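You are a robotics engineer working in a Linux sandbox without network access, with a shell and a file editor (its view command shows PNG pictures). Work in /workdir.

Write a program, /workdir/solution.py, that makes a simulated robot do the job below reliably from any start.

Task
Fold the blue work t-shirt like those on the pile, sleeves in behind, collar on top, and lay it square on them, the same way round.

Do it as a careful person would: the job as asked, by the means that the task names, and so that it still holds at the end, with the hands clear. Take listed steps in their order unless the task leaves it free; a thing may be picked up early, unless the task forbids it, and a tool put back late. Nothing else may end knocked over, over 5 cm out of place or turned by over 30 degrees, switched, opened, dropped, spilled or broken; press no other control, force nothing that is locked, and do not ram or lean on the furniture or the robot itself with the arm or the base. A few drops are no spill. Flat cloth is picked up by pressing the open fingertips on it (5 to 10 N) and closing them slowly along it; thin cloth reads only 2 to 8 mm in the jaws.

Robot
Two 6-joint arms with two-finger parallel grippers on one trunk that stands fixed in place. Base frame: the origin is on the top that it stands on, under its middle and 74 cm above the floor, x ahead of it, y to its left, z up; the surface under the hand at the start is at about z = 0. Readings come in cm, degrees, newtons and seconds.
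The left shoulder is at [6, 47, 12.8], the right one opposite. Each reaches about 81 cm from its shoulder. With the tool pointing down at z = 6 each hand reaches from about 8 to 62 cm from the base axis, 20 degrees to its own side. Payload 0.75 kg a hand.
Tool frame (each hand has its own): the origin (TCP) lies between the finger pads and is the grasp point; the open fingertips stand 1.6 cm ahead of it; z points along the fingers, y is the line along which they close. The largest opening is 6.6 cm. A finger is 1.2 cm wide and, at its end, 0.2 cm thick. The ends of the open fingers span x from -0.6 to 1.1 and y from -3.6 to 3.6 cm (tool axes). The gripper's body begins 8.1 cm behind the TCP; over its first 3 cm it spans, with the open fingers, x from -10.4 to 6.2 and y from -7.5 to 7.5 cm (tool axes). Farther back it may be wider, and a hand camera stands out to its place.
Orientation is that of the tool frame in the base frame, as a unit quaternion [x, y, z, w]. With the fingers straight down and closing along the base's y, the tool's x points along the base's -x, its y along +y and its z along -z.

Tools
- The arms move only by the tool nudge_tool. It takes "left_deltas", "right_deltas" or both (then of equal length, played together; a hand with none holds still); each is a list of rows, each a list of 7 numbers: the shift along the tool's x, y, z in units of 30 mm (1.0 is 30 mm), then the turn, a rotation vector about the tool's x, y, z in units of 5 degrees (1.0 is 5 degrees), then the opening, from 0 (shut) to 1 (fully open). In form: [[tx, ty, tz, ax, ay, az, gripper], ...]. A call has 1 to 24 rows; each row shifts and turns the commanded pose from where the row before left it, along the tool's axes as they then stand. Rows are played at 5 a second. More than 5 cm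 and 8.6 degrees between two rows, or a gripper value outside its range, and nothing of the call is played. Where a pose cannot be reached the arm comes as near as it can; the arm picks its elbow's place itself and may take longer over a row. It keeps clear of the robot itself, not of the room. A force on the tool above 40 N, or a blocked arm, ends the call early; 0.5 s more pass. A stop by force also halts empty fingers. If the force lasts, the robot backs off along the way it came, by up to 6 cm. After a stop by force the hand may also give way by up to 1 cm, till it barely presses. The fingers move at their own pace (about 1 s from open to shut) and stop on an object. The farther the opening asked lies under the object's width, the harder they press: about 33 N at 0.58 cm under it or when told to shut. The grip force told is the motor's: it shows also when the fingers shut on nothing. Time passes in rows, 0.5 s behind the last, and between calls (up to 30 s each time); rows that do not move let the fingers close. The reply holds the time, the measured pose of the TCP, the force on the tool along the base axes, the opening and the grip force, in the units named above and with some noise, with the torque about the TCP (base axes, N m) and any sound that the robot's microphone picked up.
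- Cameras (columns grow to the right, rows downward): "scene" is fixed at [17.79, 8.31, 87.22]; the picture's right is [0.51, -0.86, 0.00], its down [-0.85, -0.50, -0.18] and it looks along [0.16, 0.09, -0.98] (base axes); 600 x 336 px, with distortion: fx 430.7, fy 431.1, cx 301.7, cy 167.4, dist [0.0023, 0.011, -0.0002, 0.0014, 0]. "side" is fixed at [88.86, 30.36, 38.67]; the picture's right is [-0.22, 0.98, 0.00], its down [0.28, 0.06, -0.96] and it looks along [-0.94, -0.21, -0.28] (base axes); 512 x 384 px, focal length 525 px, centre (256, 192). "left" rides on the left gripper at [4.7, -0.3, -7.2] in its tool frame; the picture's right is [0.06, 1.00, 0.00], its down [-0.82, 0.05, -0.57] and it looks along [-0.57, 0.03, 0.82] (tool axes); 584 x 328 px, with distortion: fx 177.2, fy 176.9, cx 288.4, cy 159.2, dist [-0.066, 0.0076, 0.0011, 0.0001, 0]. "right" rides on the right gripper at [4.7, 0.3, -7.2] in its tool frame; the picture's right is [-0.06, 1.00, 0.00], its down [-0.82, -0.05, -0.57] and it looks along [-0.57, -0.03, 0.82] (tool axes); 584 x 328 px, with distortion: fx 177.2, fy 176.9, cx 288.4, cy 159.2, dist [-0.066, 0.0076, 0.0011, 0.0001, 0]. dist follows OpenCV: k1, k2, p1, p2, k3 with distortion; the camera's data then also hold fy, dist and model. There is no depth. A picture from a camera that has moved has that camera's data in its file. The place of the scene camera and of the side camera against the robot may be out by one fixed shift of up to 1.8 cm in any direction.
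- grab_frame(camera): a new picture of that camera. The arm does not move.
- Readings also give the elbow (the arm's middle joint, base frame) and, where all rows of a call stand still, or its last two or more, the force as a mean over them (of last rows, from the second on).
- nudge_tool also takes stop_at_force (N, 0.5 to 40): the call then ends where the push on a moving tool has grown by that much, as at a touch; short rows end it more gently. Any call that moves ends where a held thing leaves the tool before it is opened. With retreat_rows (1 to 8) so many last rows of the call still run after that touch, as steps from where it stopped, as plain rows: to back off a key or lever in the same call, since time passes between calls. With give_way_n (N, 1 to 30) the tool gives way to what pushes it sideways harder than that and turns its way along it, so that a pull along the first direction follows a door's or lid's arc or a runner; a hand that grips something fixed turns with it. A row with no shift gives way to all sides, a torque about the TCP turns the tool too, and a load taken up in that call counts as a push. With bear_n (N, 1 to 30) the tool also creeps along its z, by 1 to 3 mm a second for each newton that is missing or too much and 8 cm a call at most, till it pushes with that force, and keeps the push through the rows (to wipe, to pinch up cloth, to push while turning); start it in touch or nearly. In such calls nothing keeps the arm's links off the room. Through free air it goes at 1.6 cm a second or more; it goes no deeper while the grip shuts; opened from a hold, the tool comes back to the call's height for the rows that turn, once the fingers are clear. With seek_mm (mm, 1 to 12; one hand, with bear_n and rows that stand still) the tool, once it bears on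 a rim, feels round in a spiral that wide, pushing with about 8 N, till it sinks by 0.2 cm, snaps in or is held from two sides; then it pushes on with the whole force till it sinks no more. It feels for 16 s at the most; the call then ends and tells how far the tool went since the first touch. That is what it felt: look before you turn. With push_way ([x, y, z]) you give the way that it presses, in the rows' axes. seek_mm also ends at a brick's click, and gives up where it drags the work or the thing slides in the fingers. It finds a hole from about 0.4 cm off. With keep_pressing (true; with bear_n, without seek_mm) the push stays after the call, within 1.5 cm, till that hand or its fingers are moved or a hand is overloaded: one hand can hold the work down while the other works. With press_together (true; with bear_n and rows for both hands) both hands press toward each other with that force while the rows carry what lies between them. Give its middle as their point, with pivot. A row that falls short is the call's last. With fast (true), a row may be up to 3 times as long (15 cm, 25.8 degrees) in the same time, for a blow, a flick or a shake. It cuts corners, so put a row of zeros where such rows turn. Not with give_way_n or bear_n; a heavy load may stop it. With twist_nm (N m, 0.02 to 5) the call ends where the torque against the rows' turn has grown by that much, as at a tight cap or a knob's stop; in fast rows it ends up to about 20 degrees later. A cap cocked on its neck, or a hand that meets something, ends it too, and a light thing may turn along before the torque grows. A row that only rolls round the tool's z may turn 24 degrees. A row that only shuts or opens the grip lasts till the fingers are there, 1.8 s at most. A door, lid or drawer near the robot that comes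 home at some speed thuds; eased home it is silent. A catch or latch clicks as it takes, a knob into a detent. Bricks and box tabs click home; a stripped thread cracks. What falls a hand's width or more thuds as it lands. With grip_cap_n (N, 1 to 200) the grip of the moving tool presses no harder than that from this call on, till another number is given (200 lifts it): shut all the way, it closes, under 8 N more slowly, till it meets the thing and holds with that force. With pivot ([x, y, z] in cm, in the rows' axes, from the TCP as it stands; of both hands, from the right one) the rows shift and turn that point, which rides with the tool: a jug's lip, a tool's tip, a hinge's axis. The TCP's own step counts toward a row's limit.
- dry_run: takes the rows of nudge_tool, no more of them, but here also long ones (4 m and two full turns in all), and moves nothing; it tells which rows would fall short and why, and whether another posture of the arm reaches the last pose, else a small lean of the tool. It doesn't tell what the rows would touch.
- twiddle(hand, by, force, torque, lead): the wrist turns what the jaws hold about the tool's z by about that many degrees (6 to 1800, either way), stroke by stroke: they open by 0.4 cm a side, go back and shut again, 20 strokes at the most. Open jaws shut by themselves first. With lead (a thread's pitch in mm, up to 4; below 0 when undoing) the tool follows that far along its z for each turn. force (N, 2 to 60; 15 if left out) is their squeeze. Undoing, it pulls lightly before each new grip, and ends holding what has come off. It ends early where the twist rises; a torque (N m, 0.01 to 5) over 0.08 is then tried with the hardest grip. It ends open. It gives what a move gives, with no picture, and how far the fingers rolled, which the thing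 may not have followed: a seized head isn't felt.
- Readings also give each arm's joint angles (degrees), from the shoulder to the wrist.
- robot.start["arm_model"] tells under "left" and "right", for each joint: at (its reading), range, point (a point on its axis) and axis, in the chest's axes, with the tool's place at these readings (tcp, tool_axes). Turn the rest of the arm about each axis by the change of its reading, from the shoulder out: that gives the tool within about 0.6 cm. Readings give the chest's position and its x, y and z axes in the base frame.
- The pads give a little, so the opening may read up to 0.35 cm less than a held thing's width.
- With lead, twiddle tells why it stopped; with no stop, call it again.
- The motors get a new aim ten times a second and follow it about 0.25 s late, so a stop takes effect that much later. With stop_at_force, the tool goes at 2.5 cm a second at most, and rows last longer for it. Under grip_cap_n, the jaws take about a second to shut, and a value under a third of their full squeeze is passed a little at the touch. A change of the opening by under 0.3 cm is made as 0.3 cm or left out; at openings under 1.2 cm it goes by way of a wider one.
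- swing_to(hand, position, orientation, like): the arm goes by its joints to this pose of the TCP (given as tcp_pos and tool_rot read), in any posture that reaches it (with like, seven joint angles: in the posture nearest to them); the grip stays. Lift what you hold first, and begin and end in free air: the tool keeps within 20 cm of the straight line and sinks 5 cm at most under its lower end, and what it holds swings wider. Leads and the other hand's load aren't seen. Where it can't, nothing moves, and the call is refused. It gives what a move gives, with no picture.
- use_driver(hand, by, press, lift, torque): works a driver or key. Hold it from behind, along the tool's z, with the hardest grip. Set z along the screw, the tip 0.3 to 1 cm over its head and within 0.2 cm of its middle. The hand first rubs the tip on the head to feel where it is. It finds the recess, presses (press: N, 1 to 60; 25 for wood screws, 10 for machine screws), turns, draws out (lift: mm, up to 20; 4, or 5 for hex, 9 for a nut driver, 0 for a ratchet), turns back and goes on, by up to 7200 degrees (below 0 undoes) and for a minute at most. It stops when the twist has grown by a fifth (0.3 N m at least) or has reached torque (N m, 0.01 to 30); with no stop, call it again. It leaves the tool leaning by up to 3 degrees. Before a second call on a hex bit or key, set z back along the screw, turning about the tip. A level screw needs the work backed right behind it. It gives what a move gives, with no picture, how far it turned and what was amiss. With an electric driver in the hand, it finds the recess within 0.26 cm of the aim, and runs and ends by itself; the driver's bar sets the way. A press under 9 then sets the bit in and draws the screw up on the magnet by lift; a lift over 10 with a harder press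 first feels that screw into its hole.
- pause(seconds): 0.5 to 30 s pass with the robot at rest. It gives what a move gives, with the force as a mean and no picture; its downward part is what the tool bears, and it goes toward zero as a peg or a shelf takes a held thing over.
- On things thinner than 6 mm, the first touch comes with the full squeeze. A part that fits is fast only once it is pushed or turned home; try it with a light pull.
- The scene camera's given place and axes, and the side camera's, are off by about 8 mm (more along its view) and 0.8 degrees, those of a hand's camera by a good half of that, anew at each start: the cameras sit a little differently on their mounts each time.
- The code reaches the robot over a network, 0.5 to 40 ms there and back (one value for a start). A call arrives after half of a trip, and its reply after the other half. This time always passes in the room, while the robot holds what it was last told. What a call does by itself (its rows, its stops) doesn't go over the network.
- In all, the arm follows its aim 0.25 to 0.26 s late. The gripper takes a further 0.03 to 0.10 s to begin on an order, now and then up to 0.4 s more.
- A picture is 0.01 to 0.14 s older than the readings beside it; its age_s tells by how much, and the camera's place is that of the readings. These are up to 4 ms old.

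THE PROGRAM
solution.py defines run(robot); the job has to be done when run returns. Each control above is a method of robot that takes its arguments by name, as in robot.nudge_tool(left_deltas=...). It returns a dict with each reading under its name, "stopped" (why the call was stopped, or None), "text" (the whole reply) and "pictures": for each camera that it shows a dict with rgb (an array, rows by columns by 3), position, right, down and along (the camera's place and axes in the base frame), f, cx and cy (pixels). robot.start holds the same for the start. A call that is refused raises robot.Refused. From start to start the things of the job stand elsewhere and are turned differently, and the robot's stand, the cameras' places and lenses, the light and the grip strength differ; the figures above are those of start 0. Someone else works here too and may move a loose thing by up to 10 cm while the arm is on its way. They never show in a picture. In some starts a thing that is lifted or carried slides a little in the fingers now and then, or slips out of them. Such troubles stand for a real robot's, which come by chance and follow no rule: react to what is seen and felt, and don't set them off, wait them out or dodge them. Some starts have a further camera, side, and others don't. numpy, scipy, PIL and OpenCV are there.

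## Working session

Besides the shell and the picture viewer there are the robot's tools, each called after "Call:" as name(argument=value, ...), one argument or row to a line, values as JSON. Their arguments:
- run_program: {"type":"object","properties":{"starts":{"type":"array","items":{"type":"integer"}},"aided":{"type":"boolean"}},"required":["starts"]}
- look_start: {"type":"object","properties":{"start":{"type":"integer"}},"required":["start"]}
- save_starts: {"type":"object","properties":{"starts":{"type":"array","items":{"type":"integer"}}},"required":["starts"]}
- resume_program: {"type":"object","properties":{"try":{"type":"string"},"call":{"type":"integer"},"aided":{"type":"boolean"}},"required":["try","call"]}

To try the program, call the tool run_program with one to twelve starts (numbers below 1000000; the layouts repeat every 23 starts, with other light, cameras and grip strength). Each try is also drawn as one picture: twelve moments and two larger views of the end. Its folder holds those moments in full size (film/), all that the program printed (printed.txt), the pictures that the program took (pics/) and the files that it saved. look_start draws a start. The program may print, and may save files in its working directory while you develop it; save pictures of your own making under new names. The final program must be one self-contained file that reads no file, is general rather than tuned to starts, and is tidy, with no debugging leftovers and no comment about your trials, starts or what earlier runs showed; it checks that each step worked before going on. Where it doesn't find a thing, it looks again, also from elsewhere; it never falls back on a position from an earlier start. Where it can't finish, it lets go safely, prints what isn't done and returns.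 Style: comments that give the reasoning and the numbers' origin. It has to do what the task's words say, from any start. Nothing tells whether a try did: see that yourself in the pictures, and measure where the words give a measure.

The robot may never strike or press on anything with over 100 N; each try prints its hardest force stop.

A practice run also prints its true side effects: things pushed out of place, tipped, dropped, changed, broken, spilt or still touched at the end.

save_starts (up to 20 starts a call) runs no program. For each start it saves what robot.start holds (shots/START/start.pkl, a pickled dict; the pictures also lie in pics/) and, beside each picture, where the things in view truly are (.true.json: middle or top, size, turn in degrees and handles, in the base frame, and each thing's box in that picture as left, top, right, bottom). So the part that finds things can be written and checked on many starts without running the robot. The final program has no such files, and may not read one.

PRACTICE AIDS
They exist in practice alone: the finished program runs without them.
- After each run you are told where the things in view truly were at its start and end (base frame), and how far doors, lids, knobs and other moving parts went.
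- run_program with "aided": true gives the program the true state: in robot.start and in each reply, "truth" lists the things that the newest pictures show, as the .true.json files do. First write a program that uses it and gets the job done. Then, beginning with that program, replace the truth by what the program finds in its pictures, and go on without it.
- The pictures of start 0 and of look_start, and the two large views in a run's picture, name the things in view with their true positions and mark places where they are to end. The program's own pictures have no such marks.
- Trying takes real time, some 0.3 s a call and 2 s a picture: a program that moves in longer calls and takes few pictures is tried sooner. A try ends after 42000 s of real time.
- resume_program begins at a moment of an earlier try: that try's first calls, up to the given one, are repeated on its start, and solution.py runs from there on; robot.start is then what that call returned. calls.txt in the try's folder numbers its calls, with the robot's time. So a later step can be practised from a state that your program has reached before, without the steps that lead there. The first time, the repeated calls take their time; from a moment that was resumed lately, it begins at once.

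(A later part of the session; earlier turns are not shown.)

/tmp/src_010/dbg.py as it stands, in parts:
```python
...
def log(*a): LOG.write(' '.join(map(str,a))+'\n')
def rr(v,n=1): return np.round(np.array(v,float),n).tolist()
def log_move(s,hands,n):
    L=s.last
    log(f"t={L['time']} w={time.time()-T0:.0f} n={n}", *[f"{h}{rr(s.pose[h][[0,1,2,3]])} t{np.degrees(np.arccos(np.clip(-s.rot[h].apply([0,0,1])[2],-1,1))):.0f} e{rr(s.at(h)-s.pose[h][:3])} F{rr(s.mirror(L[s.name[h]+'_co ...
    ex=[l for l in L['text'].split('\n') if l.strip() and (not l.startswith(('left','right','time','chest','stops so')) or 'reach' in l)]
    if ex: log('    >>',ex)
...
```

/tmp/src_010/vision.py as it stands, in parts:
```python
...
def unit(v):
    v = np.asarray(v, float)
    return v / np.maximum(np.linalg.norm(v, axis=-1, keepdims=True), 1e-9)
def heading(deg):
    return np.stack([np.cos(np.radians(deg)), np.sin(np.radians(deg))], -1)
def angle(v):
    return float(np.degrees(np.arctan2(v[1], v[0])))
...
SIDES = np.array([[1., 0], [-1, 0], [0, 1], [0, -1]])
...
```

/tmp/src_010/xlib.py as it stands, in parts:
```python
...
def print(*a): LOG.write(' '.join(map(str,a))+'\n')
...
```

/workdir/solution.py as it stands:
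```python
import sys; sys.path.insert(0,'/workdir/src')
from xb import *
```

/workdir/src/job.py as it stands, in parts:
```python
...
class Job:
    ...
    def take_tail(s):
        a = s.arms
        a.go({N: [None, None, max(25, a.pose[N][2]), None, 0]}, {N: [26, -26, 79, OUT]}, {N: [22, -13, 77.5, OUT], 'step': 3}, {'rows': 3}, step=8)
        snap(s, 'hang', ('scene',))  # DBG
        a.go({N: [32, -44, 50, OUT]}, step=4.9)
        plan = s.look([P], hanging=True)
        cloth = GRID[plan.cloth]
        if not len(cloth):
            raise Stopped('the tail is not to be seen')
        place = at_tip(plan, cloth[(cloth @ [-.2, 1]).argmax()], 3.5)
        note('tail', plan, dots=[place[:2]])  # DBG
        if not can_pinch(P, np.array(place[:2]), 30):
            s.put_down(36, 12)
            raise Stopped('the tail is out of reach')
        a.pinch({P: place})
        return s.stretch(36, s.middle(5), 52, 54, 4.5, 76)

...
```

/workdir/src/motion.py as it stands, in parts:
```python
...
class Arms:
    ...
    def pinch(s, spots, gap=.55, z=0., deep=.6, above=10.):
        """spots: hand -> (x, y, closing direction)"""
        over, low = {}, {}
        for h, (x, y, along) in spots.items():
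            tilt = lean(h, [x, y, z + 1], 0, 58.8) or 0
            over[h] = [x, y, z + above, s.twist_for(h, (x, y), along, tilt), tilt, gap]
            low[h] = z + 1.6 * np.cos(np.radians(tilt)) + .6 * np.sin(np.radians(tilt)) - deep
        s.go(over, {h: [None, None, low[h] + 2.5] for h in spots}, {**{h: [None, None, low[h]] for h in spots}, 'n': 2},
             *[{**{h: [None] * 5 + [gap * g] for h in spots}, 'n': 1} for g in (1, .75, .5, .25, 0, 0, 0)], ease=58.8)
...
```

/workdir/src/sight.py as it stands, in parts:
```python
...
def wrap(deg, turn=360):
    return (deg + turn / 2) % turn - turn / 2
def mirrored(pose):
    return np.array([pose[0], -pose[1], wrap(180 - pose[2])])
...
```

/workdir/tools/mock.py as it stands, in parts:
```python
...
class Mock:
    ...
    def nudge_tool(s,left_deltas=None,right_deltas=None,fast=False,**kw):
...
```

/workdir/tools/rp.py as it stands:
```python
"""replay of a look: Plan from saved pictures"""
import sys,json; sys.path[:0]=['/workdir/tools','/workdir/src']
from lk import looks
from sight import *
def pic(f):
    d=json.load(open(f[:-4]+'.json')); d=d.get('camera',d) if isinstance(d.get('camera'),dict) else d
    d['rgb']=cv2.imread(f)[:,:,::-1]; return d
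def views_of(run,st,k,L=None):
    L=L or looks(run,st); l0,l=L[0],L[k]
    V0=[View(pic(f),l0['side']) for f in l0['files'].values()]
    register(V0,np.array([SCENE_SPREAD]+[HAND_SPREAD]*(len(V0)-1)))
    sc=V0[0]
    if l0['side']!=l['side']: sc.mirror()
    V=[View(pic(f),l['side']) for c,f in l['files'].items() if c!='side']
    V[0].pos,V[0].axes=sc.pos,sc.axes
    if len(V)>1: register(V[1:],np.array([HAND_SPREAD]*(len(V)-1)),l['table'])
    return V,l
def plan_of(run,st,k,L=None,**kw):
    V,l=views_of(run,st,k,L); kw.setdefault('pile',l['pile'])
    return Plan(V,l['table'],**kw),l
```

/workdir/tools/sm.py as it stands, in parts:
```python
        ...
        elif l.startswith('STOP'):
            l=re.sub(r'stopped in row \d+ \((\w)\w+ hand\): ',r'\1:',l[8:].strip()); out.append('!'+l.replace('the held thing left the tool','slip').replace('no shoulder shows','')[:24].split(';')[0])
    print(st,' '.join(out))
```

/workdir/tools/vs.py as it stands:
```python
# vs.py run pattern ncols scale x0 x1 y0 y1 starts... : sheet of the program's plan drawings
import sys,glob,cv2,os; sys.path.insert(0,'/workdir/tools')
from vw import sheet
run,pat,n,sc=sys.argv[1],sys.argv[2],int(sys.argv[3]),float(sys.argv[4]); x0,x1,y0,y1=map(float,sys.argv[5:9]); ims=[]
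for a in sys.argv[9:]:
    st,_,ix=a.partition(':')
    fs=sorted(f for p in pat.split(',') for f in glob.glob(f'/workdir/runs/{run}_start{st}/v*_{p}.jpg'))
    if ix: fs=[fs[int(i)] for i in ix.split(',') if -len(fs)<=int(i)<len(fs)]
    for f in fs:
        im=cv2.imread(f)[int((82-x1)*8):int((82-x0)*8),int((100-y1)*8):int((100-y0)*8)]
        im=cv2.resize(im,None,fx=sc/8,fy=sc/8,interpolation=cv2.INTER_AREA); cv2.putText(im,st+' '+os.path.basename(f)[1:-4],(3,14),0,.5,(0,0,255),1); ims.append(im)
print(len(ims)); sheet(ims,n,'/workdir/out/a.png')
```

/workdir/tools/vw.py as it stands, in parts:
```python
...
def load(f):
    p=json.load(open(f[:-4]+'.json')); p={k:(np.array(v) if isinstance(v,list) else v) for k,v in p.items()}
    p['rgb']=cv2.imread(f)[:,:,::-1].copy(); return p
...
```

```bash
cd /workdir; python3 tools/vs.py 013 lobe 4 4.2 5 70 -55 45 0:0 1:0 2:0 3:0 4:0 5:0 7:0 9:0 10:0 14:0 16:0 19:0; for s in 0 1 2 3 4 5 7 9 10 14 16 19; do echo $s $(grep -hE "# span|STOPPED|lobe|laid" runs/013_start$s/log.txt | sed -E "s/.*# span/s/; s/.*lobe.*'share': ([0-9.]+).*/L\1/; s/.*laid.*'shares': (\[[^]]*\]).*'yellow': ([0-9]+).*/F\1y\2/; s/STOPPED (.{14}).*/X(\1)/" | tr -d ' ' | head -16); done; for s in 0 1 2 3 4 5 7 9 10 14 16 19; do echo $s $(grep -hE "# span|STOPPED|lobe|laid" runs/012_start$s/log.txt | sed -E "s/.*# span/s/; s/.*lobe.*'share': ([0-9.]+).*/L\1/; s/.*laid.*'shares': (\[[^]]*\]).*'yellow': ([0-9]+).*/F\1y\2/; s/STOPPED (.{14}).*/X(\1)/" | tr -d ' '| head -16); done
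```

```text
12
0 s75.4 L0.66 s40.2 X(noclothwhere) s74.3 L0.79 s52.0 F[0.91,0.98]y9 F[0.74,0.77]y0 X(thefirstside)
1 s75.2 L0.76 s45.8 L0.84 X(stoppedinrow) s75.3 L0.55 s50.5 F[0.0,0.48]y0 F[0.0,0.62]y0 s75.5 L0.82 STOPPEDdevcapfold
2 X(stoppedinrow) s75.7 L0.58 s67.4 L0.23 s45.7 L0.59 s61.7 F[0.6,0.76]y0 F[0.79,0.72]y0 s74.7 L0.7 s57.8 F[0.88,0.78]y0 F[0.79,0.98]y0 STOPPEDdevcapfold
3 s74.5 L0.98 s55.7 F[0.97,0.96]y12 F[1.0,0.92]y2 X(pushstoppedi) X(pushstoppedi) X(pushstoppedi)
4 s69.4 L0.44 s42.1 L0.62 s64.9 L0.22 s73.0 X(thepinchise) F[0.82,0.34]y0 F[0.53,0.82]y0 X(thepinchise) F[0.76,0.16]y0 F[0.5,0.8]y0 X(arowfellsho) F[0.74,0.1]y0 F[0.5,0.82]y0
5 s75.0 L0.98 s59.2 F[1.0,0.98]y12 F[1.0,1.0]y13
7 X(thetailisou) X(thetailisou) s76.3 L0.55 s45.8 L0.84 s69.9 L0.32 s69.9 F[0.82,0.6]y0 F[0.5,1.0]y0 STOPPEDdevcapfold
9 X(thetailisou) X(thetailisou) s74.8 L0.96 s59.5 F[0.71,0.94]y0 F[0.59,0.93]y0 X(thepinchise) F[0.74,0.94]y0 F[0.53,0.93]y0 X(thetailisou) STOPPEDdevcapfold
10 s74.8 L0.97 s58.6 F[0.97,0.98]y13 F[1.0,0.96]y12 X(thefirstside)
14 s74.6 L0.98 s59.2 F[1.0,0.92]y12 F[1.0,1.0]y9
16 s74.8 L0.52 s51.3 F[0.0,0.63]y0 F[0.0,0.52]y0 X(stoppedinrow) s75.1 L0.88 s54.6 F[0.76,1.0]y0 F[0.68,0.7]y0 s74.6 L0.46 STOPPEDdevcapfold
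19 s75.0 L0.65 s64.6 L0.88 X(thepinchise) X(stoppedinrow) s74.4 L0.67 s45.1 L0.89 s65.6 L0.92 STOPPEDdevcapfold
0 s69.1 L0.95 s56.2 F[0.88,1.0]y11 F[0.8,0.95]y0 X(thefirstside)
1 X(stoppedinrow) s75.6 L0.98 s60.9 F[0.73,0.0]y0 X(stoppedinrow) F[0.78,0.0]y0 s68.8 L0.87 s55.9 L0.65 s76.1 L0.87 s56.0 L0.43 s75.9
2 s74.7 L0.99 s56.6 F[1.0,0.88]y12 F[1.0,0.96]y11 X(thefirstside)
3 X(thetailisou) X(thetailisou) X(thetailisou) X(thetailisou) X(thetailisou) s69.9 L0.39 X(thepinchise) s65.5 L0.37 X(thepinchise) STOPPEDdevcapfold
4 s74.4 L0.91 s58.6 F[0.88,1.0]y12 F[0.9,0.89]y11 X(thefirstside)
5 s74.5 L0.93 s59.3 F[0.98,0.98]y11 F[0.98,0.98]y12 X(thefirstside)
7 s74.0 L0.32 s52.4 X(stoppedinrow) s74.2 L0.66 s59.5 X(noclothwhere) X(thetailisou) s69.2 L0.12 s49.5 L0.81 s61.6 X(noclothwhere) s68.3
9 s74.7 L0.95 s59.5 F[0.98,1.0]y13 F[0.98,0.91]y10 X(thesidesare)
10 s68.6 L0.84 s48.1 L0.84 s52.5 X(noclothwhere) s69.5 L0.82 s48.9 L0.78 s56.7 X(noclothwhere) s75.2 L0.95 s56.9 F[1.0,0.89]y11
14 X(thetailisou) X(thetailisou) X(thetailisou) X(stoppedinrow) s73.9 L0.4 s70.4 L0.34 X(stoppedinrow) s74.3 L0.87 X(thepinchise) s76.6 L0.27 STOPPEDdevcapfold
16 s75.0 L0.76 s55.2 L0.62 s75.9 L0.87 s55.9 L0.73 s77.5 X(noshouldersh) s74.4 L0.74 s43.2 L0.86 s66.0 L0.4
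19 s74.1 L0.93 s56.7 F[0.98,0.98]y13 F[0.98,0.98]y8 X(thefirstside)
```

View /workdir/out/a.png

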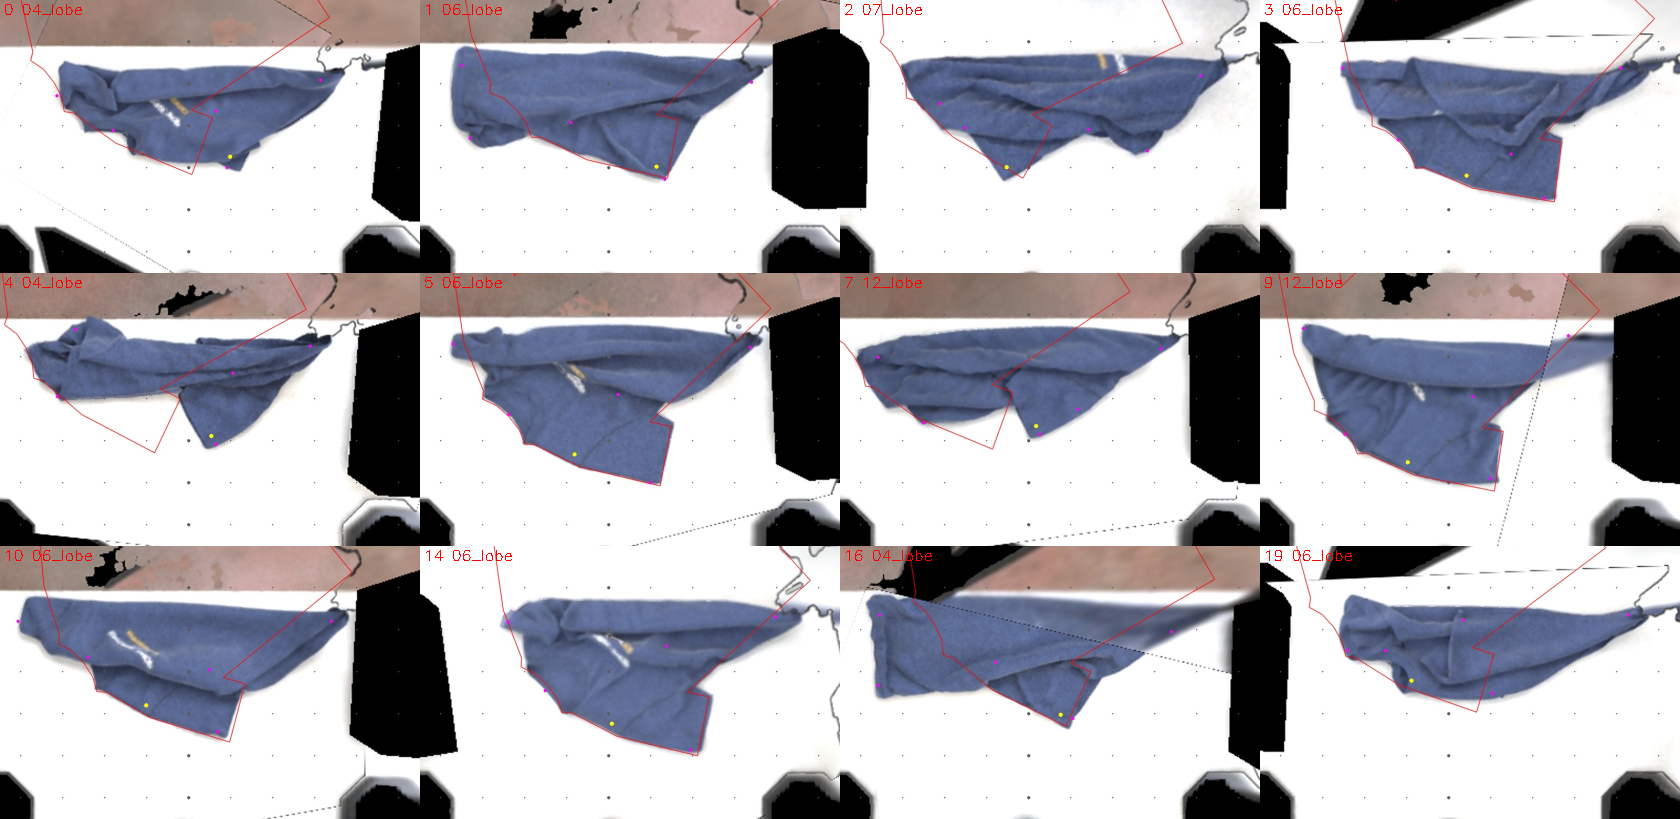

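```bash
cd /workdir; mkdir -p old/src_017; cp src/*.py old/src_017/; python3 - <<'E'
import pickle
s=pickle.load(open('/workdir/shots/5/start.pkl','rb'))
for j in s['arm_model']['left'].get('joints',[]) if isinstance(s['arm_model']['left'],dict) else []: print(j)
print([k for k in s['arm_model']['left']])
E
cat tools/mock3.py; sed -n 1,200p tools/mock2.py | cut -c1-220 | head -70; cat tools/lk.py | cut -c1-200
```

```text
['at', 'range', 'point', 'axis', 'slides', 'tcp', 'tool_axes']
"""kinematic stand-in with fixed pictures: mock3.py run start look module"""
import sys,os,pickle,importlib; sys.path[:0]=['/workdir/tools','/workdir/src']
from mock import *
run,st,k,mod=sys.argv[1:5]; d='/tmp/mock_start1'; os.system(f'rm -rf {d}; mkdir -p {d}'); os.chdir(d)
from rp import pic,looks
J=importlib.import_module(mod); L=looks(run,st)
class M(Mock):
    def grab_frame(s,camera):
        if camera=='side': raise s.Refused('no')
        return {'pictures':{camera:pic(L[int(k)]['files'][camera])},'truth':s.truth}
r=M(5); r.start['time']=float((sys.argv+[0])[5]); J.run(r)
"""kinematic stand-in with fixed pictures, to catch coding errors only"""
import sys,os,pickle; sys.path[:0]=['/workdir/tools','/workdir/src']
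from mock import *
st=3; d=f'/tmp/mock_start{sys.argv[1]}'; os.system(f'rm -rf {d}; mkdir -p {d}'); os.chdir(d)
import job as J
from rp import pic,looks
L=looks('010',3); cur=[0]
class M(Mock):
    def grab_frame(s,camera):
        if camera=='side': raise s.Refused('no')
        f=L[cur[0]]['files']; f=f if camera in f else L[7]['files']
        return {'pictures':{camera:pic(f[camera])},'truth':s.truth}
r=M(st); j=J.Job(r); j.survey()
def see(self,guess,top=0): self.pile=np.array(guess); J.log('  # pile',J.rr(guess)); return self.views()
J.Job.see_pile=see
j.make_room()
A=np.array
def t(k,f,*a):
    cur[0]=k
    try: return f(*a)
    except J.Stopped as e: J.log('STOP',f.__name__,e)
t(3,lambda: j.take_corner(j.views())); t(4,j.take_tail); t(5,j.lay_by_side,72)
for sp in (30,47): j.arms.go(j.pair(36,-5,52,sp)); t(5,j.trail,sp)
j.arms.release(J.BOTH)
cur[0]=7; pl,pose=j.spread(); t(7,j.turn_over,pl,pose,pose); t(7,j.recover); j.arms.release(J.BOTH); t(7,j.fold_near,pl,pose); ea=J.edge_at; J.edge_at=lambda plan,pose,side,v: side*13.5; t(7,j.fold_far)
if sys.argv[1]=='1': j.square=90.; j.pile[2]=j.home[2]=90.
J.edge_at=lambda plan,pose,side,v: side*13.5
t(10,j.fold_across,A([25,31,0.]))
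J.Job.find_packet=lambda s,pl,m:(A([12.5,-19,90.]),27,36)
t(10,j.stack); t(10,j.slide_pile,j.home,1.8)
import pickle,glob,re,sys; sys.path[:0]=['/workdir/tools','/workdir/src']
from vw import *
def looks(run,st):
    d=f'/workdir/runs/{run}_start{st}'; L=pickle.load(open(d+'/looks.pkl','rb'))
    fs=sorted((f for f in glob.glob(d+'/pics/*.png') if not f.split('/')[-1].startswith('000')),key=lambda f:int(f.split('/')[-1].split('_')[0])); i=0
    for l in L:
        l['files']=dict(zip(l['cams'],fs[i:i+len(l['cams'])])); i+=len(l['cams'])
    return L
if __name__=='__main__':
    # lk.py run tags cams ncols width [crop l,t,r,b fractions] starts
    run,tags,cams,n,w,crop=sys.argv[1],sys.argv[2].split(','),sys.argv[3].split(','),int(sys.argv[4]),int(sys.argv[5]),list(map(float,sys.argv[6].split(','))); ims=[]
    for st in sys.argv[7:]:
        for c in cams:
            for k,l in enumerate(looks(run,st)):
                if l['tag'] in tags and c in l['files']:
                    im=cv2.imread(l['files'][c]); H,W=im.shape[:2]; im=im[int(crop[1]*H):int(crop[3]*H),int(crop[0]*W):int(crop[2]*W)]
                    im=np.clip(im*(200/np.percentile(im,97)),0,255).astype(np.uint8)
                    im=cv2.resize(im,(w,int(w*im.shape[0]/im.shape[1])),interpolation=cv2.INTER_AREA); cv2.putText(im,f"{st} {k} {l['tag']}",(3,14),0,.5,(0,0,255),1); ims.append(im)
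    print(len(ims)); sheet(ims,n,'/workdir/out/a.png')
```

```bash
cd /workdir; python3 - <<'E'
import pickle
s=pickle.load(open('/workdir/shots/5/start.pkl','rb'))
m=s['arm_model']['left']
for k in m: print(k,m[k])
E
cat tools/mock.py | cut -c1-240; ls shots | tr '\n' ' '
```

```text
at [0.17, -3.75, 0.0, 99.17, -0.12, 85.45, 0.13]
range [[-175.0, 175.0], [-104.0, 70.0], [0.0, 0.0], [2.0, 178.0], [-175.0, 175.0], [-105.0, 126.0], [-175.0, 175.0]]
point [[6.0, 47.0, -4.8], [6.0, 47.0, 0.0], [6.0, 47.0, 0.0], [9.98, 46.99, 30.33], [29.89, 46.93, 28.44], [39.85, 46.9, 27.5], [39.69, 46.93, 17.02]]
axis [[0.0, 0.0, -1.0], [0.0029, 1.0, 0.0], [0.0, 0.0, 0.0], [0.0029, 1.0, 0.0], [-0.9955, 0.0029, 0.0944], [0.0031, 1.0, 0.0022], [0.0151, -0.0022, 0.9999]]
slides [False, False, False, False, False, False, False]
tcp [39.55, 46.95, 7.53]
tool_axes [[-0.9999, 0.0, 0.0143], [0.0, 1.0, 0.0022], [-0.0143, 0.0022, -0.9999]]
"""kinematic stand-in, to catch coding errors only"""
import sys,os,pickle,json,numpy as np,importlib.util
from scipy.spatial.transform import Rotation as Rot
class Mock:
    class Refused(Exception): pass
    def __init__(s,st,truths=None):
        s.start=pickle.load(open(f'/workdir/shots/{st}/start.pkl','rb')); s.s={k:v for k,v in s.start.items() if k!='pictures'}
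        s.truth=json.load(open(f'/workdir/shots/{st}/pics/000_scene.true.json'))['things']; s.start['truth']=s.truth; s.truths=truths or {}; s.k=0
    def nudge_tool(s,left_deltas=None,right_deltas=None,fast=False,**kw):
        s.s=dict(s.s)
        for h,rows in(('left',left_deltas),('right',right_deltas)):
            if not rows: continue
            assert len(rows)<=24
            p=np.array(s.s[h+'_tcp_pos']); R=Rot.from_quat(s.s[h+'_tool_rot'])
            for r in rows:
                r=np.array(r); m=3 if fast else 1
                assert np.linalg.norm(r[:3])*3<=5*m and np.linalg.norm(r[3:6])*5<=8.6*m and 0<=r[6]<=1,r
                p=p+R.apply(r[:3]*3); R=R*Rot.from_rotvec(np.radians(r[3:6]*5))
            s.s[h+'_tcp_pos']=p.tolist(); s.s[h+'_tool_rot']=R.as_quat().tolist(); s.s[h+'_opening']=max(.25,round(r[6]*6.6,2)); n=len(rows)
        s.s['time']=round(s.s['time']+.2*n+.5,1); s.s['stopped']=None; s.s['text']='time'
        return s.s
    def grab_frame(s,camera):
        if camera=='scene':
            s.k+=1
            if s.k in s.truths: [t for t in s.truth if t['name'].startswith('blue')][0].update(s.truths[s.k])
        return {'pictures':{camera:s.start['pictures'][camera]},'truth':s.truth}
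def go(st,truths=None):
    d=f'/tmp/mock_start{st}'; os.system(f'rm -rf {d}; mkdir -p {d}'); os.chdir(d)
    sp=importlib.util.spec_from_file_location('sol','/workdir/solution.py'); m=importlib.util.module_from_spec(sp); sp.loader.exec_module(m)
    m.run(Mock(st%23,truths))
0 1 10 11 12 13 14 15 16 17 18 19 2 20 21 22 3 4 5 6 7 8 9 
```

```bash
cd /workdir; cat > src/arms.py <<'E'
from sight import *
import time  # DBG
from dbg import *  # DBG

P, N = 'P', 'N'
BOTH = (P, N)
SIGN = {P: 1, N: -1}
SHOULDER = {h: np.array([6., 47. * SIGN[h], 12.8]) for h in BOTH}
UPPER, FORE, HAND = 30.58, 30.0, 19.97
DOWN = Rot.from_quat([0, 1, 0, 0])
OUT = 'outward'
MIRROR = np.array([1, -1, 1, -1, 1, 1, -1])
TILTS = np.arange(-30., 135., .5)

class Stopped(Exception):
    """A step has not gone as planned."""

def azimuth(hand, p):
    return angle(np.asarray(p[:2]) - SHOULDER[hand][:2])

def radius(hand, p):
    return np.linalg.norm(np.asarray(p)[..., :2] - SHOULDER[hand][:2], axis=-1)

def leant(lean):
    """The turn that swings fingers from straight down toward lean (degrees along x and y)."""
    return Rot.from_rotvec(np.asarray(lean, float) @ [[0, -1, 0], [1, 0, 0]], degrees=True)

def posture(hand, q, ease):
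    """The orientation of pose q, tilted outward as far as the reach needs; None if nothing reaches."""
    out = heading(azimuth(hand, q))
    turns = leant(TILTS[:, None] * out) * (leant(q[5:]) * Rot.from_euler('z', q[3], degrees=True) * DOWN)
    fingers = turns.apply([0, 0, 1])
    wrist = q[:3] - HAND * fingers - SHOULDER[hand]
    r, d = np.linalg.norm(wrist[:, :2], axis=1), np.linalg.norm(wrist, axis=1)
    c = np.clip(d, 5, UPPER + FORE - 1e-6)
    upper = np.arctan2(r, wrist[:, 2]) - np.arccos((UPPER**2 + c * c - FORE**2) / (2 * UPPER * c))
    fore = upper + np.pi - np.arccos((UPPER**2 + FORE**2 - c * c) / (2 * UPPER * FORE))
    ahead = (unit(wrist[:, :2]) * fingers[:, :2]).sum(1)
    under = ahead * np.cos(fore) - fingers[:, 2] * np.sin(fore)
    bend = np.degrees(np.arccos(np.clip(ahead * np.sin(fore) + fingers[:, 2] * np.cos(fore), -1, 1)))
    ok = (d < 59.6) & (under > .2) & (bend < 120) & (np.degrees(upper) < 79) & (wrist[:, :2] @ out > 5)
    if not ok.any():
        return None
    cost = np.abs(TILTS) + 3 * np.maximum(d - ease, 0)**2 + .05 * np.maximum(35 - bend, 0)**2
    return turns[int(np.argmin(np.where(ok, cost, np.inf)))]

def can_pinch(hand, p):
    return 16 < radius(hand, p[:2]) < 69.5 and np.linalg.norm(p[:2]) > 11

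def stance(hand, p, along, wish=0.):
    """Twist and pitch that put both fingertips level on p and close them as nearly along `along` as the reach allows."""
    a = azimuth(hand, p)
    for off in wrap(along - a - 90, 180) * np.linspace(1, 0, 10):
        for pitch in np.arange(wish, 33 if off else 60):
            fingers = leant(pitch * heading(a + off)).apply([0, 0, -1])
            if np.linalg.norm(p - HAND * fingers - SHOULDER[hand]) < 58.6:
                return a + off, pitch
    raise Stopped('a spot is out of reach')

class Arms:
    """pose = x, y, z, twist, grip, lean along x, lean along y, in the mirrored frame"""
    def __init__(s, robot):
        s.robot, s.side, s.last = robot, 1, robot.start
        s.name = {P: 'left', N: 'right'}
        s.pose, s.rot = {}, {}
        for h in BOTH:
            s.sync(h)
    def swap(s):
        s.side = -s.side
        s.name, s.rot = ({P: d[N], N: d[P]} for d in (s.name, s.rot))
        s.pose = {P: s.pose[N] * MIRROR, N: s.pose[P] * MIRROR}
    def mirror(s, p):
        return np.array(p, float) * [1, s.side, 1]
    def mirror_turn(s, turn):
        return Rot.from_quat(turn.as_quat() * [s.side, 1, s.side, 1])
    def at(s, h):
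        return s.mirror(s.last[s.name[h] + '_tcp_pos'])
    def opening(s, h):
        return s.last[s.name[h] + '_opening']
    def holds(s, h):
        return s.pose[h][4] == 0 and s.opening(h) > .08
    def sync(s, h):
        s.rot[h] = Rot.from_quat(s.last[s.name[h] + '_tool_rot'])
        x, y, z, w = (s.mirror_turn(s.rot[h]) * DOWN.inv()).as_quat()
        a = azimuth(h, s.at(h))
        twist = a + wrap(2 * np.degrees(np.arctan2(z, w)) - a)
        s.pose[h] = np.r_[s.at(h), twist, min(1., s.opening(h) / 6.6) if s.opening(h) > 1.6 else 0., 0., 0.]
    def reachable(s, h, q, ease):
        q = q.copy()
        q[3] = np.clip(q[3], azimuth(h, q) - 160, azimuth(h, q) + 160)
        for _ in range(120):
            turn = posture(h, q, ease)
            if turn is not None:
                return q, s.mirror_turn(turn)
            d = q[:3] - SHOULDER[h]
            q[:3] += -.3 * unit(d) if np.linalg.norm(d) > 62 else .3 * unit(d * [1, 1, 0])
        raise Stopped('a pose is out of reach')
    def go(s, *ways, step=9., ease=56.):
        hands = [h for h in BOTH if any(h in w for w in ways)]
        cur = {h: s.pose[h].copy() for h in hands}
        rows, poses, fast = {h: [] for h in hands}, [], False
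        pos, rot = {h: s.pose[h][:3].copy() for h in hands}, {h: s.rot[h] for h in hands}
        for w in ways:
            goal = {h: cur[h].copy() for h in hands}
            for h in hands:
                for i, v in enumerate(w.get(h, ())):
                    if v is not None:
                        goal[h][i] = azimuth(h, goal[h]) if v is OUT else v
            n = w.get('rows') or int(np.ceil(max(1, *[np.linalg.norm(goal[h][:3] - cur[h][:3]) / w.get('step', step) for h in hands])))
            for k in range(1, n + 1):
                aim = {h: s.reachable(h, cur[h] + (goal[h] - cur[h]) * k / n, ease) for h in hands}
                if k == n: [log('   clipped', h, rr(goal[h][:3]), rr(aim[h][0][:3])) for h in hands if np.linalg.norm(aim[h][0][:3] - goal[h][:3]) > .5]  # DBG
                turn = {h: (rot[h].inv() * aim[h][1]).as_rotvec() for h in hands}
                parts = int(np.ceil(max(1, *[max(np.degrees(np.linalg.norm(turn[h])) / 22, np.linalg.norm(aim[h][0][:3] - pos[h]) / 14) for h in hands])))
                shift = {h: (aim[h][0][:3] - pos[h]) / parts for h in hands}
                for _ in range(parts):
                    for h in hands:
                        rv = turn[h] / parts
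                        rows[h].append([float(v) for v in (*rot[h].inv().apply(s.mirror(shift[h])) / 3, *np.degrees(rv) / 5, np.clip(aim[h][0][4], 0, 1))])
                        fast |= bool(np.linalg.norm(shift[h]) > 4.95 or np.degrees(np.linalg.norm(rv)) > 8.5)
                        pos[h], rot[h] = pos[h] + shift[h], rot[h] * Rot.from_rotvec(rv)
                    poses.append({h: (np.r_[pos[h], aim[h][0][3:]], rot[h]) for h in hands})
            cur = goal
        for i in range(0, len(poses), 24):
            try:
                s.last = s.robot.nudge_tool(**{s.name[h] + '_deltas': rows[h][i:i + 24] for h in hands}, fast=fast)
            except s.robot.Refused as refusal:
                raise Stopped(str(refusal))
            for h, (q, turn) in poses[min(i + 24, len(poses)) - 1].items():
                s.pose[h], s.rot[h] = q, turn
            log_move(s, hands, len(poses))  # DBG
            if s.last['stopped'] or 'out of reach' in s.last['text']:
                for h in hands:
                    s.sync(h)
                raise Stopped(s.last['stopped'] or 'a row fell short')
    def pinch(s, spots, gap=.9, z=0., above=10., wish=0., least=.08):
        """spots: hand -> (x, y, closing direction)"""
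        for deeper in (0, .2, .35):
            def at(share, up=0.):
                way = {}
                for h, (x, y, along) in spots.items():
                    twist, pitch = stance(h, np.array([x, y, z + 1]), along, wish)
                    press = min(.8, radius(h, [x, y]) / 50) + deeper
                    way[h] = [x, y, z + up + heading(pitch) @ [1.8, .7] - press, twist, gap * share, *pitch * heading(twist)]
                return way
            def shut(*shares):
                return [{**at(share), 'rows': 1} for share in shares]
            try:
                s.go(at(1, 2.5 if deeper else above), at(1, 2.5), {**at(1), 'rows': 2}, *shut(*np.linspace(1, 0, 2 + round(5 * gap)), 0, 0), ease=58.8)
            except Stopped as why:
                if 'left the tool' not in str(why):
                    raise
                s.go(*shut(0, 0, 0), ease=58.8)
            spots = {h: place for h, place in spots.items() if s.opening(h) <= (least if deeper < .3 else .08)}
            if not spots:
                return
            s.release(spots, up=2)
        raise Stopped('the pinch is empty')
    def release(s, hands, gap=.45, up=12):
        """Open, and draw back along the fingers."""
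        fingers = {h: leant(s.pose[h][5:]).apply([0, 0, -1]) for h in hands}
        def back(by, rise=0.):
            return {h: [*(s.pose[h][:3] - by * fingers[h] + [0, 0, rise]), None, gap] for h in hands}
        s.go({**back(.1), 'rows': 1}, {**back(.5), 'rows': 3}, back(min(up, 4)), *[back(4, up - 4)][:up > 4], step=4.5, ease=58.8)
E
cat > src/shove.py <<'E'
from arms import *

FACES = np.array([14.2, 18.4, 14.2, 17.2])
SHOVES = np.array([(face, offset, skew, length) for face, most in enumerate((13, 9, 13, 2)) for offset in (-13, -9, -5, -2, 0, 2, 5, 9, 13) if abs(offset) <= most
                   for skew in (-18, -9, 0, 9, 18) for length in range(2, 43, 2)], float)

def shoved(pose, shove, share=1.):
    """The pile's pose after this share of a shove, the point that is touched, and the inward direction there."""
    face, offset, skew, length = np.moveaxis(shove, -1, 0)
    depth = FACES[face.astype(int)]
    turn = np.degrees(-(depth * np.sin(np.radians(skew)) + offset * np.cos(np.radians(skew))) / 165 * length * share)
    inward = pose[..., 2] + 90 * face
    middle = pose[..., :2] + (length * share * np.sinc(turn / 360))[..., None] * heading(inward + skew + turn / 2)
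    touch = middle - depth[..., None] * heading(inward + turn) + offset[..., None] * heading(inward + turn + 90)
    return np.concatenate([middle, (pose[..., 2] + turn)[..., None]], -1), touch, inward + turn

def misfit(pose, goal):
    return np.linalg.norm(pose[..., :2] - goal[:2], axis=-1) + .2 * np.abs(wrap(pose[..., 2] - goal[2]))

def clearance(pose, discs):
    d = discs[:, :2] - pose[..., None, :2]
    over = [np.abs((d * heading(pose[..., None, 2] + turn)).sum(-1)) - half for turn, half in ((0, 14.5), (90, 19))]
    return np.hypot(*np.maximum(over, 0)) + np.minimum(np.maximum(*over), 0) - discs[:, 2]

def plan_shove(start, goal, table, cloth, lean):
    """The first of the best one to three shoves toward goal, and the hand for it."""
    discs = np.r_[[[0, 0, 7.5], [6, 47, 12.5], [6, -47, 12.5]], np.c_[cloth, np.ones(len(cloth))]]
    discs[:, 2] += np.minimum(clearance(start, discs) - .3, 0)
    keep_off = np.r_[11, 19, 19, np.full(len(cloth), 4.5)]
    limit = np.maximum(np.nan_to_num(table, nan=99) - 9, SIDES @ start[:2] + .5)
    def hands_for(pose, shove):
        able = np.ones((2, len(pose)), bool)
        for share in (0, .2, .4, .6, .8, 1):
            now, touch, inward = shoved(pose, shove, share)
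            hand = touch - (4.5 if share in (0, 1) else 1) * heading(inward)
            body, wrist = (hand - back * np.sin(np.radians(lean)) * heading(inward) for back in (12, HAND))
            able &= (clearance(now, discs) > 0).all(1) & (now[:, :2] @ SIDES.T < limit).all(1)
            able &= (np.linalg.norm(hand[:, None] - discs[:, :2], axis=-1) > keep_off).all(1)
            able &= (np.linalg.norm(body[:, None] - discs[:3, :2], axis=-1) > keep_off[:3]).all(1)
            able &= [(radius(h, wrist) < 62) & ((hand[:, 0] > 12) | (hand[:, 1] * SIGN[h] > 0)) for h in BOTH]
        return able
    poses, spent, firsts, best = start[None], np.zeros(1), None, (misfit(start, goal), None)
    for _ in range(3):
        ends = shoved(poses[:, None], SHOVES)[0]
        costs = spent[:, None] + 1 + .02 * SHOVES[:, 3]
        order = np.argsort((costs + misfit(ends, goal)).ravel())[:9000]
        i, k = np.unravel_index(order, costs.shape)
        able = hands_for(poses[i], SHOVES[k])
        ok = np.flatnonzero(able.any(0))
        ok = ok[np.sort(np.unique(np.round(ends[i[ok], k[ok]] / [3, 3, 12]), axis=0, return_index=True)[1])][:250]
        if not len(ok):
            break
        firsts = [(SHOVES[k[j]], able[:, j]) if firsts is None else firsts[i[j]] for j in ok]
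        poses, spent = ends[i[ok], k[ok]], costs[i[ok], k[ok]]
        if spent[0] + misfit(poses[0], goal) < best[0]:
            best = spent[0] + misfit(poses[0], goal), firsts[0]
    if best[1] is None:
        return None, None
    shove, able = best[1]
    touch = shoved(start, shove, .5)[1]
    return shove, min((h for h, ok in zip(BOTH, able) if ok), key=lambda h: radius(h, touch))
E
cat > tools/tsh.py <<'E'
import sys,os,json,time; sys.path[:0]=['/workdir/src']; os.makedirs('/tmp/mock_start1',exist_ok=True); os.chdir('/tmp/mock_start1')
from shove import *
rng=np.random.default_rng(0)
def move(p,goal,tol,cloth,lean,table):
    out=[]
    for _ in range(7):
        if misfit(p,goal)<tol: break
        sh,h=plan_shove(p,goal,table,cloth,lean)
        if sh is None: out.append('none'); break
        p=shoved(p,sh+[0,rng.normal(0,.8),rng.normal(0,2),rng.normal(0,.6)])[0]; out.append(h+str(int(sh[0]))+':'+str(int(sh[3])))
    return p,' '.join(out)+f' ={misfit(p,goal):.1f}'
t0=time.time()
for st in range(0,23,int(sys.argv[1])):
    T=json.load(open(f'/workdir/shots/{st}/pics/000_scene.true.json'))['things']
    pl=[t for t in T if t['name'].startswith('folded')][0]; tee=[t for t in T if t['name'].startswith('blue')][0]
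    B=st in(2,3,12,14,18,19); y=pl['yaw']%180
    home=np.array([*pl['centre'][:2],y-180*B]); cl=np.array(tee['corners'])[:,:2]
    if home[1]<0: home=mirrored(home); cl=cl*[1,-1]
    table=np.array([73,5,np.nan,np.nan]) if B else np.array([59.5,np.nan,66,np.nan])
    p,a=(home,'') if home[1]>49 else move(home,np.array([39,53,90*np.sign(home[2])]),3.5,cl,0,table)
    line=f'{st} {np.round(home)} park[{a}]'
    for c,yy in((180,15),(0,22)):
        cloth=np.array([[x,yy-21.5] for x in range(12,62,6)])
        q,b=move(p,np.array([38,yy,c]),3,cloth,0,table); q,d=move(q,home,2.7,np.zeros((0,2)),22,table); line+=f' in{c}[{b}] home[{d}]'
    print(line,flush=True)
print(time.time()-t0)
E
timeout 560 python3 tools/tsh.py 2
```

```text
0 [37. 61. 93.] park[] in180[P2:40 P1:12 =2.0] home[N3:8 P3:26 P0:4 P0:10 none =5.9] in0[P2:26 P2:16 P0:6 =1.7] home[P2:8 P0:22 P0:16 P2:4 P0:6 none =4.9]
2 [ 30.  15. -74.] park[P1:14 P2:32 P2:10 P0:10 =0.8] in180[P0:10 P0:22 P1:12 =2.3] home[P0:16 N2:14 P0:12 N2:12 =2.4] in0[P0:16 P3:14 P3:10 =0.6] home[P3:14 P3:2 N2:12 =2.3]
4 [37. 54. 95.] park[] in180[P2:28 P1:2 P1:20 P2:2 P0:2 =2.0] home[N3:8 P3:24 P0:12 =2.3] in0[P2:14 P2:22 P0:10 P2:4 =0.4] home[P2:12 P0:32 P0:10 P2:4 =1.3]Traceback (most recent call last):
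  File "/workdir/tools/tsh.py", line 15, in <module>
    pl=[t for t in T if t['name'].startswith('folded')][0]; tee=[t for t in T if t['name'].startswith('blue')][0]
       ~~~~~~~~~~~~~~~~~~~~~~~~~~~~~~~~~~~~~~~~~~~~~~~~^^^
IndexError: list index out of range
```

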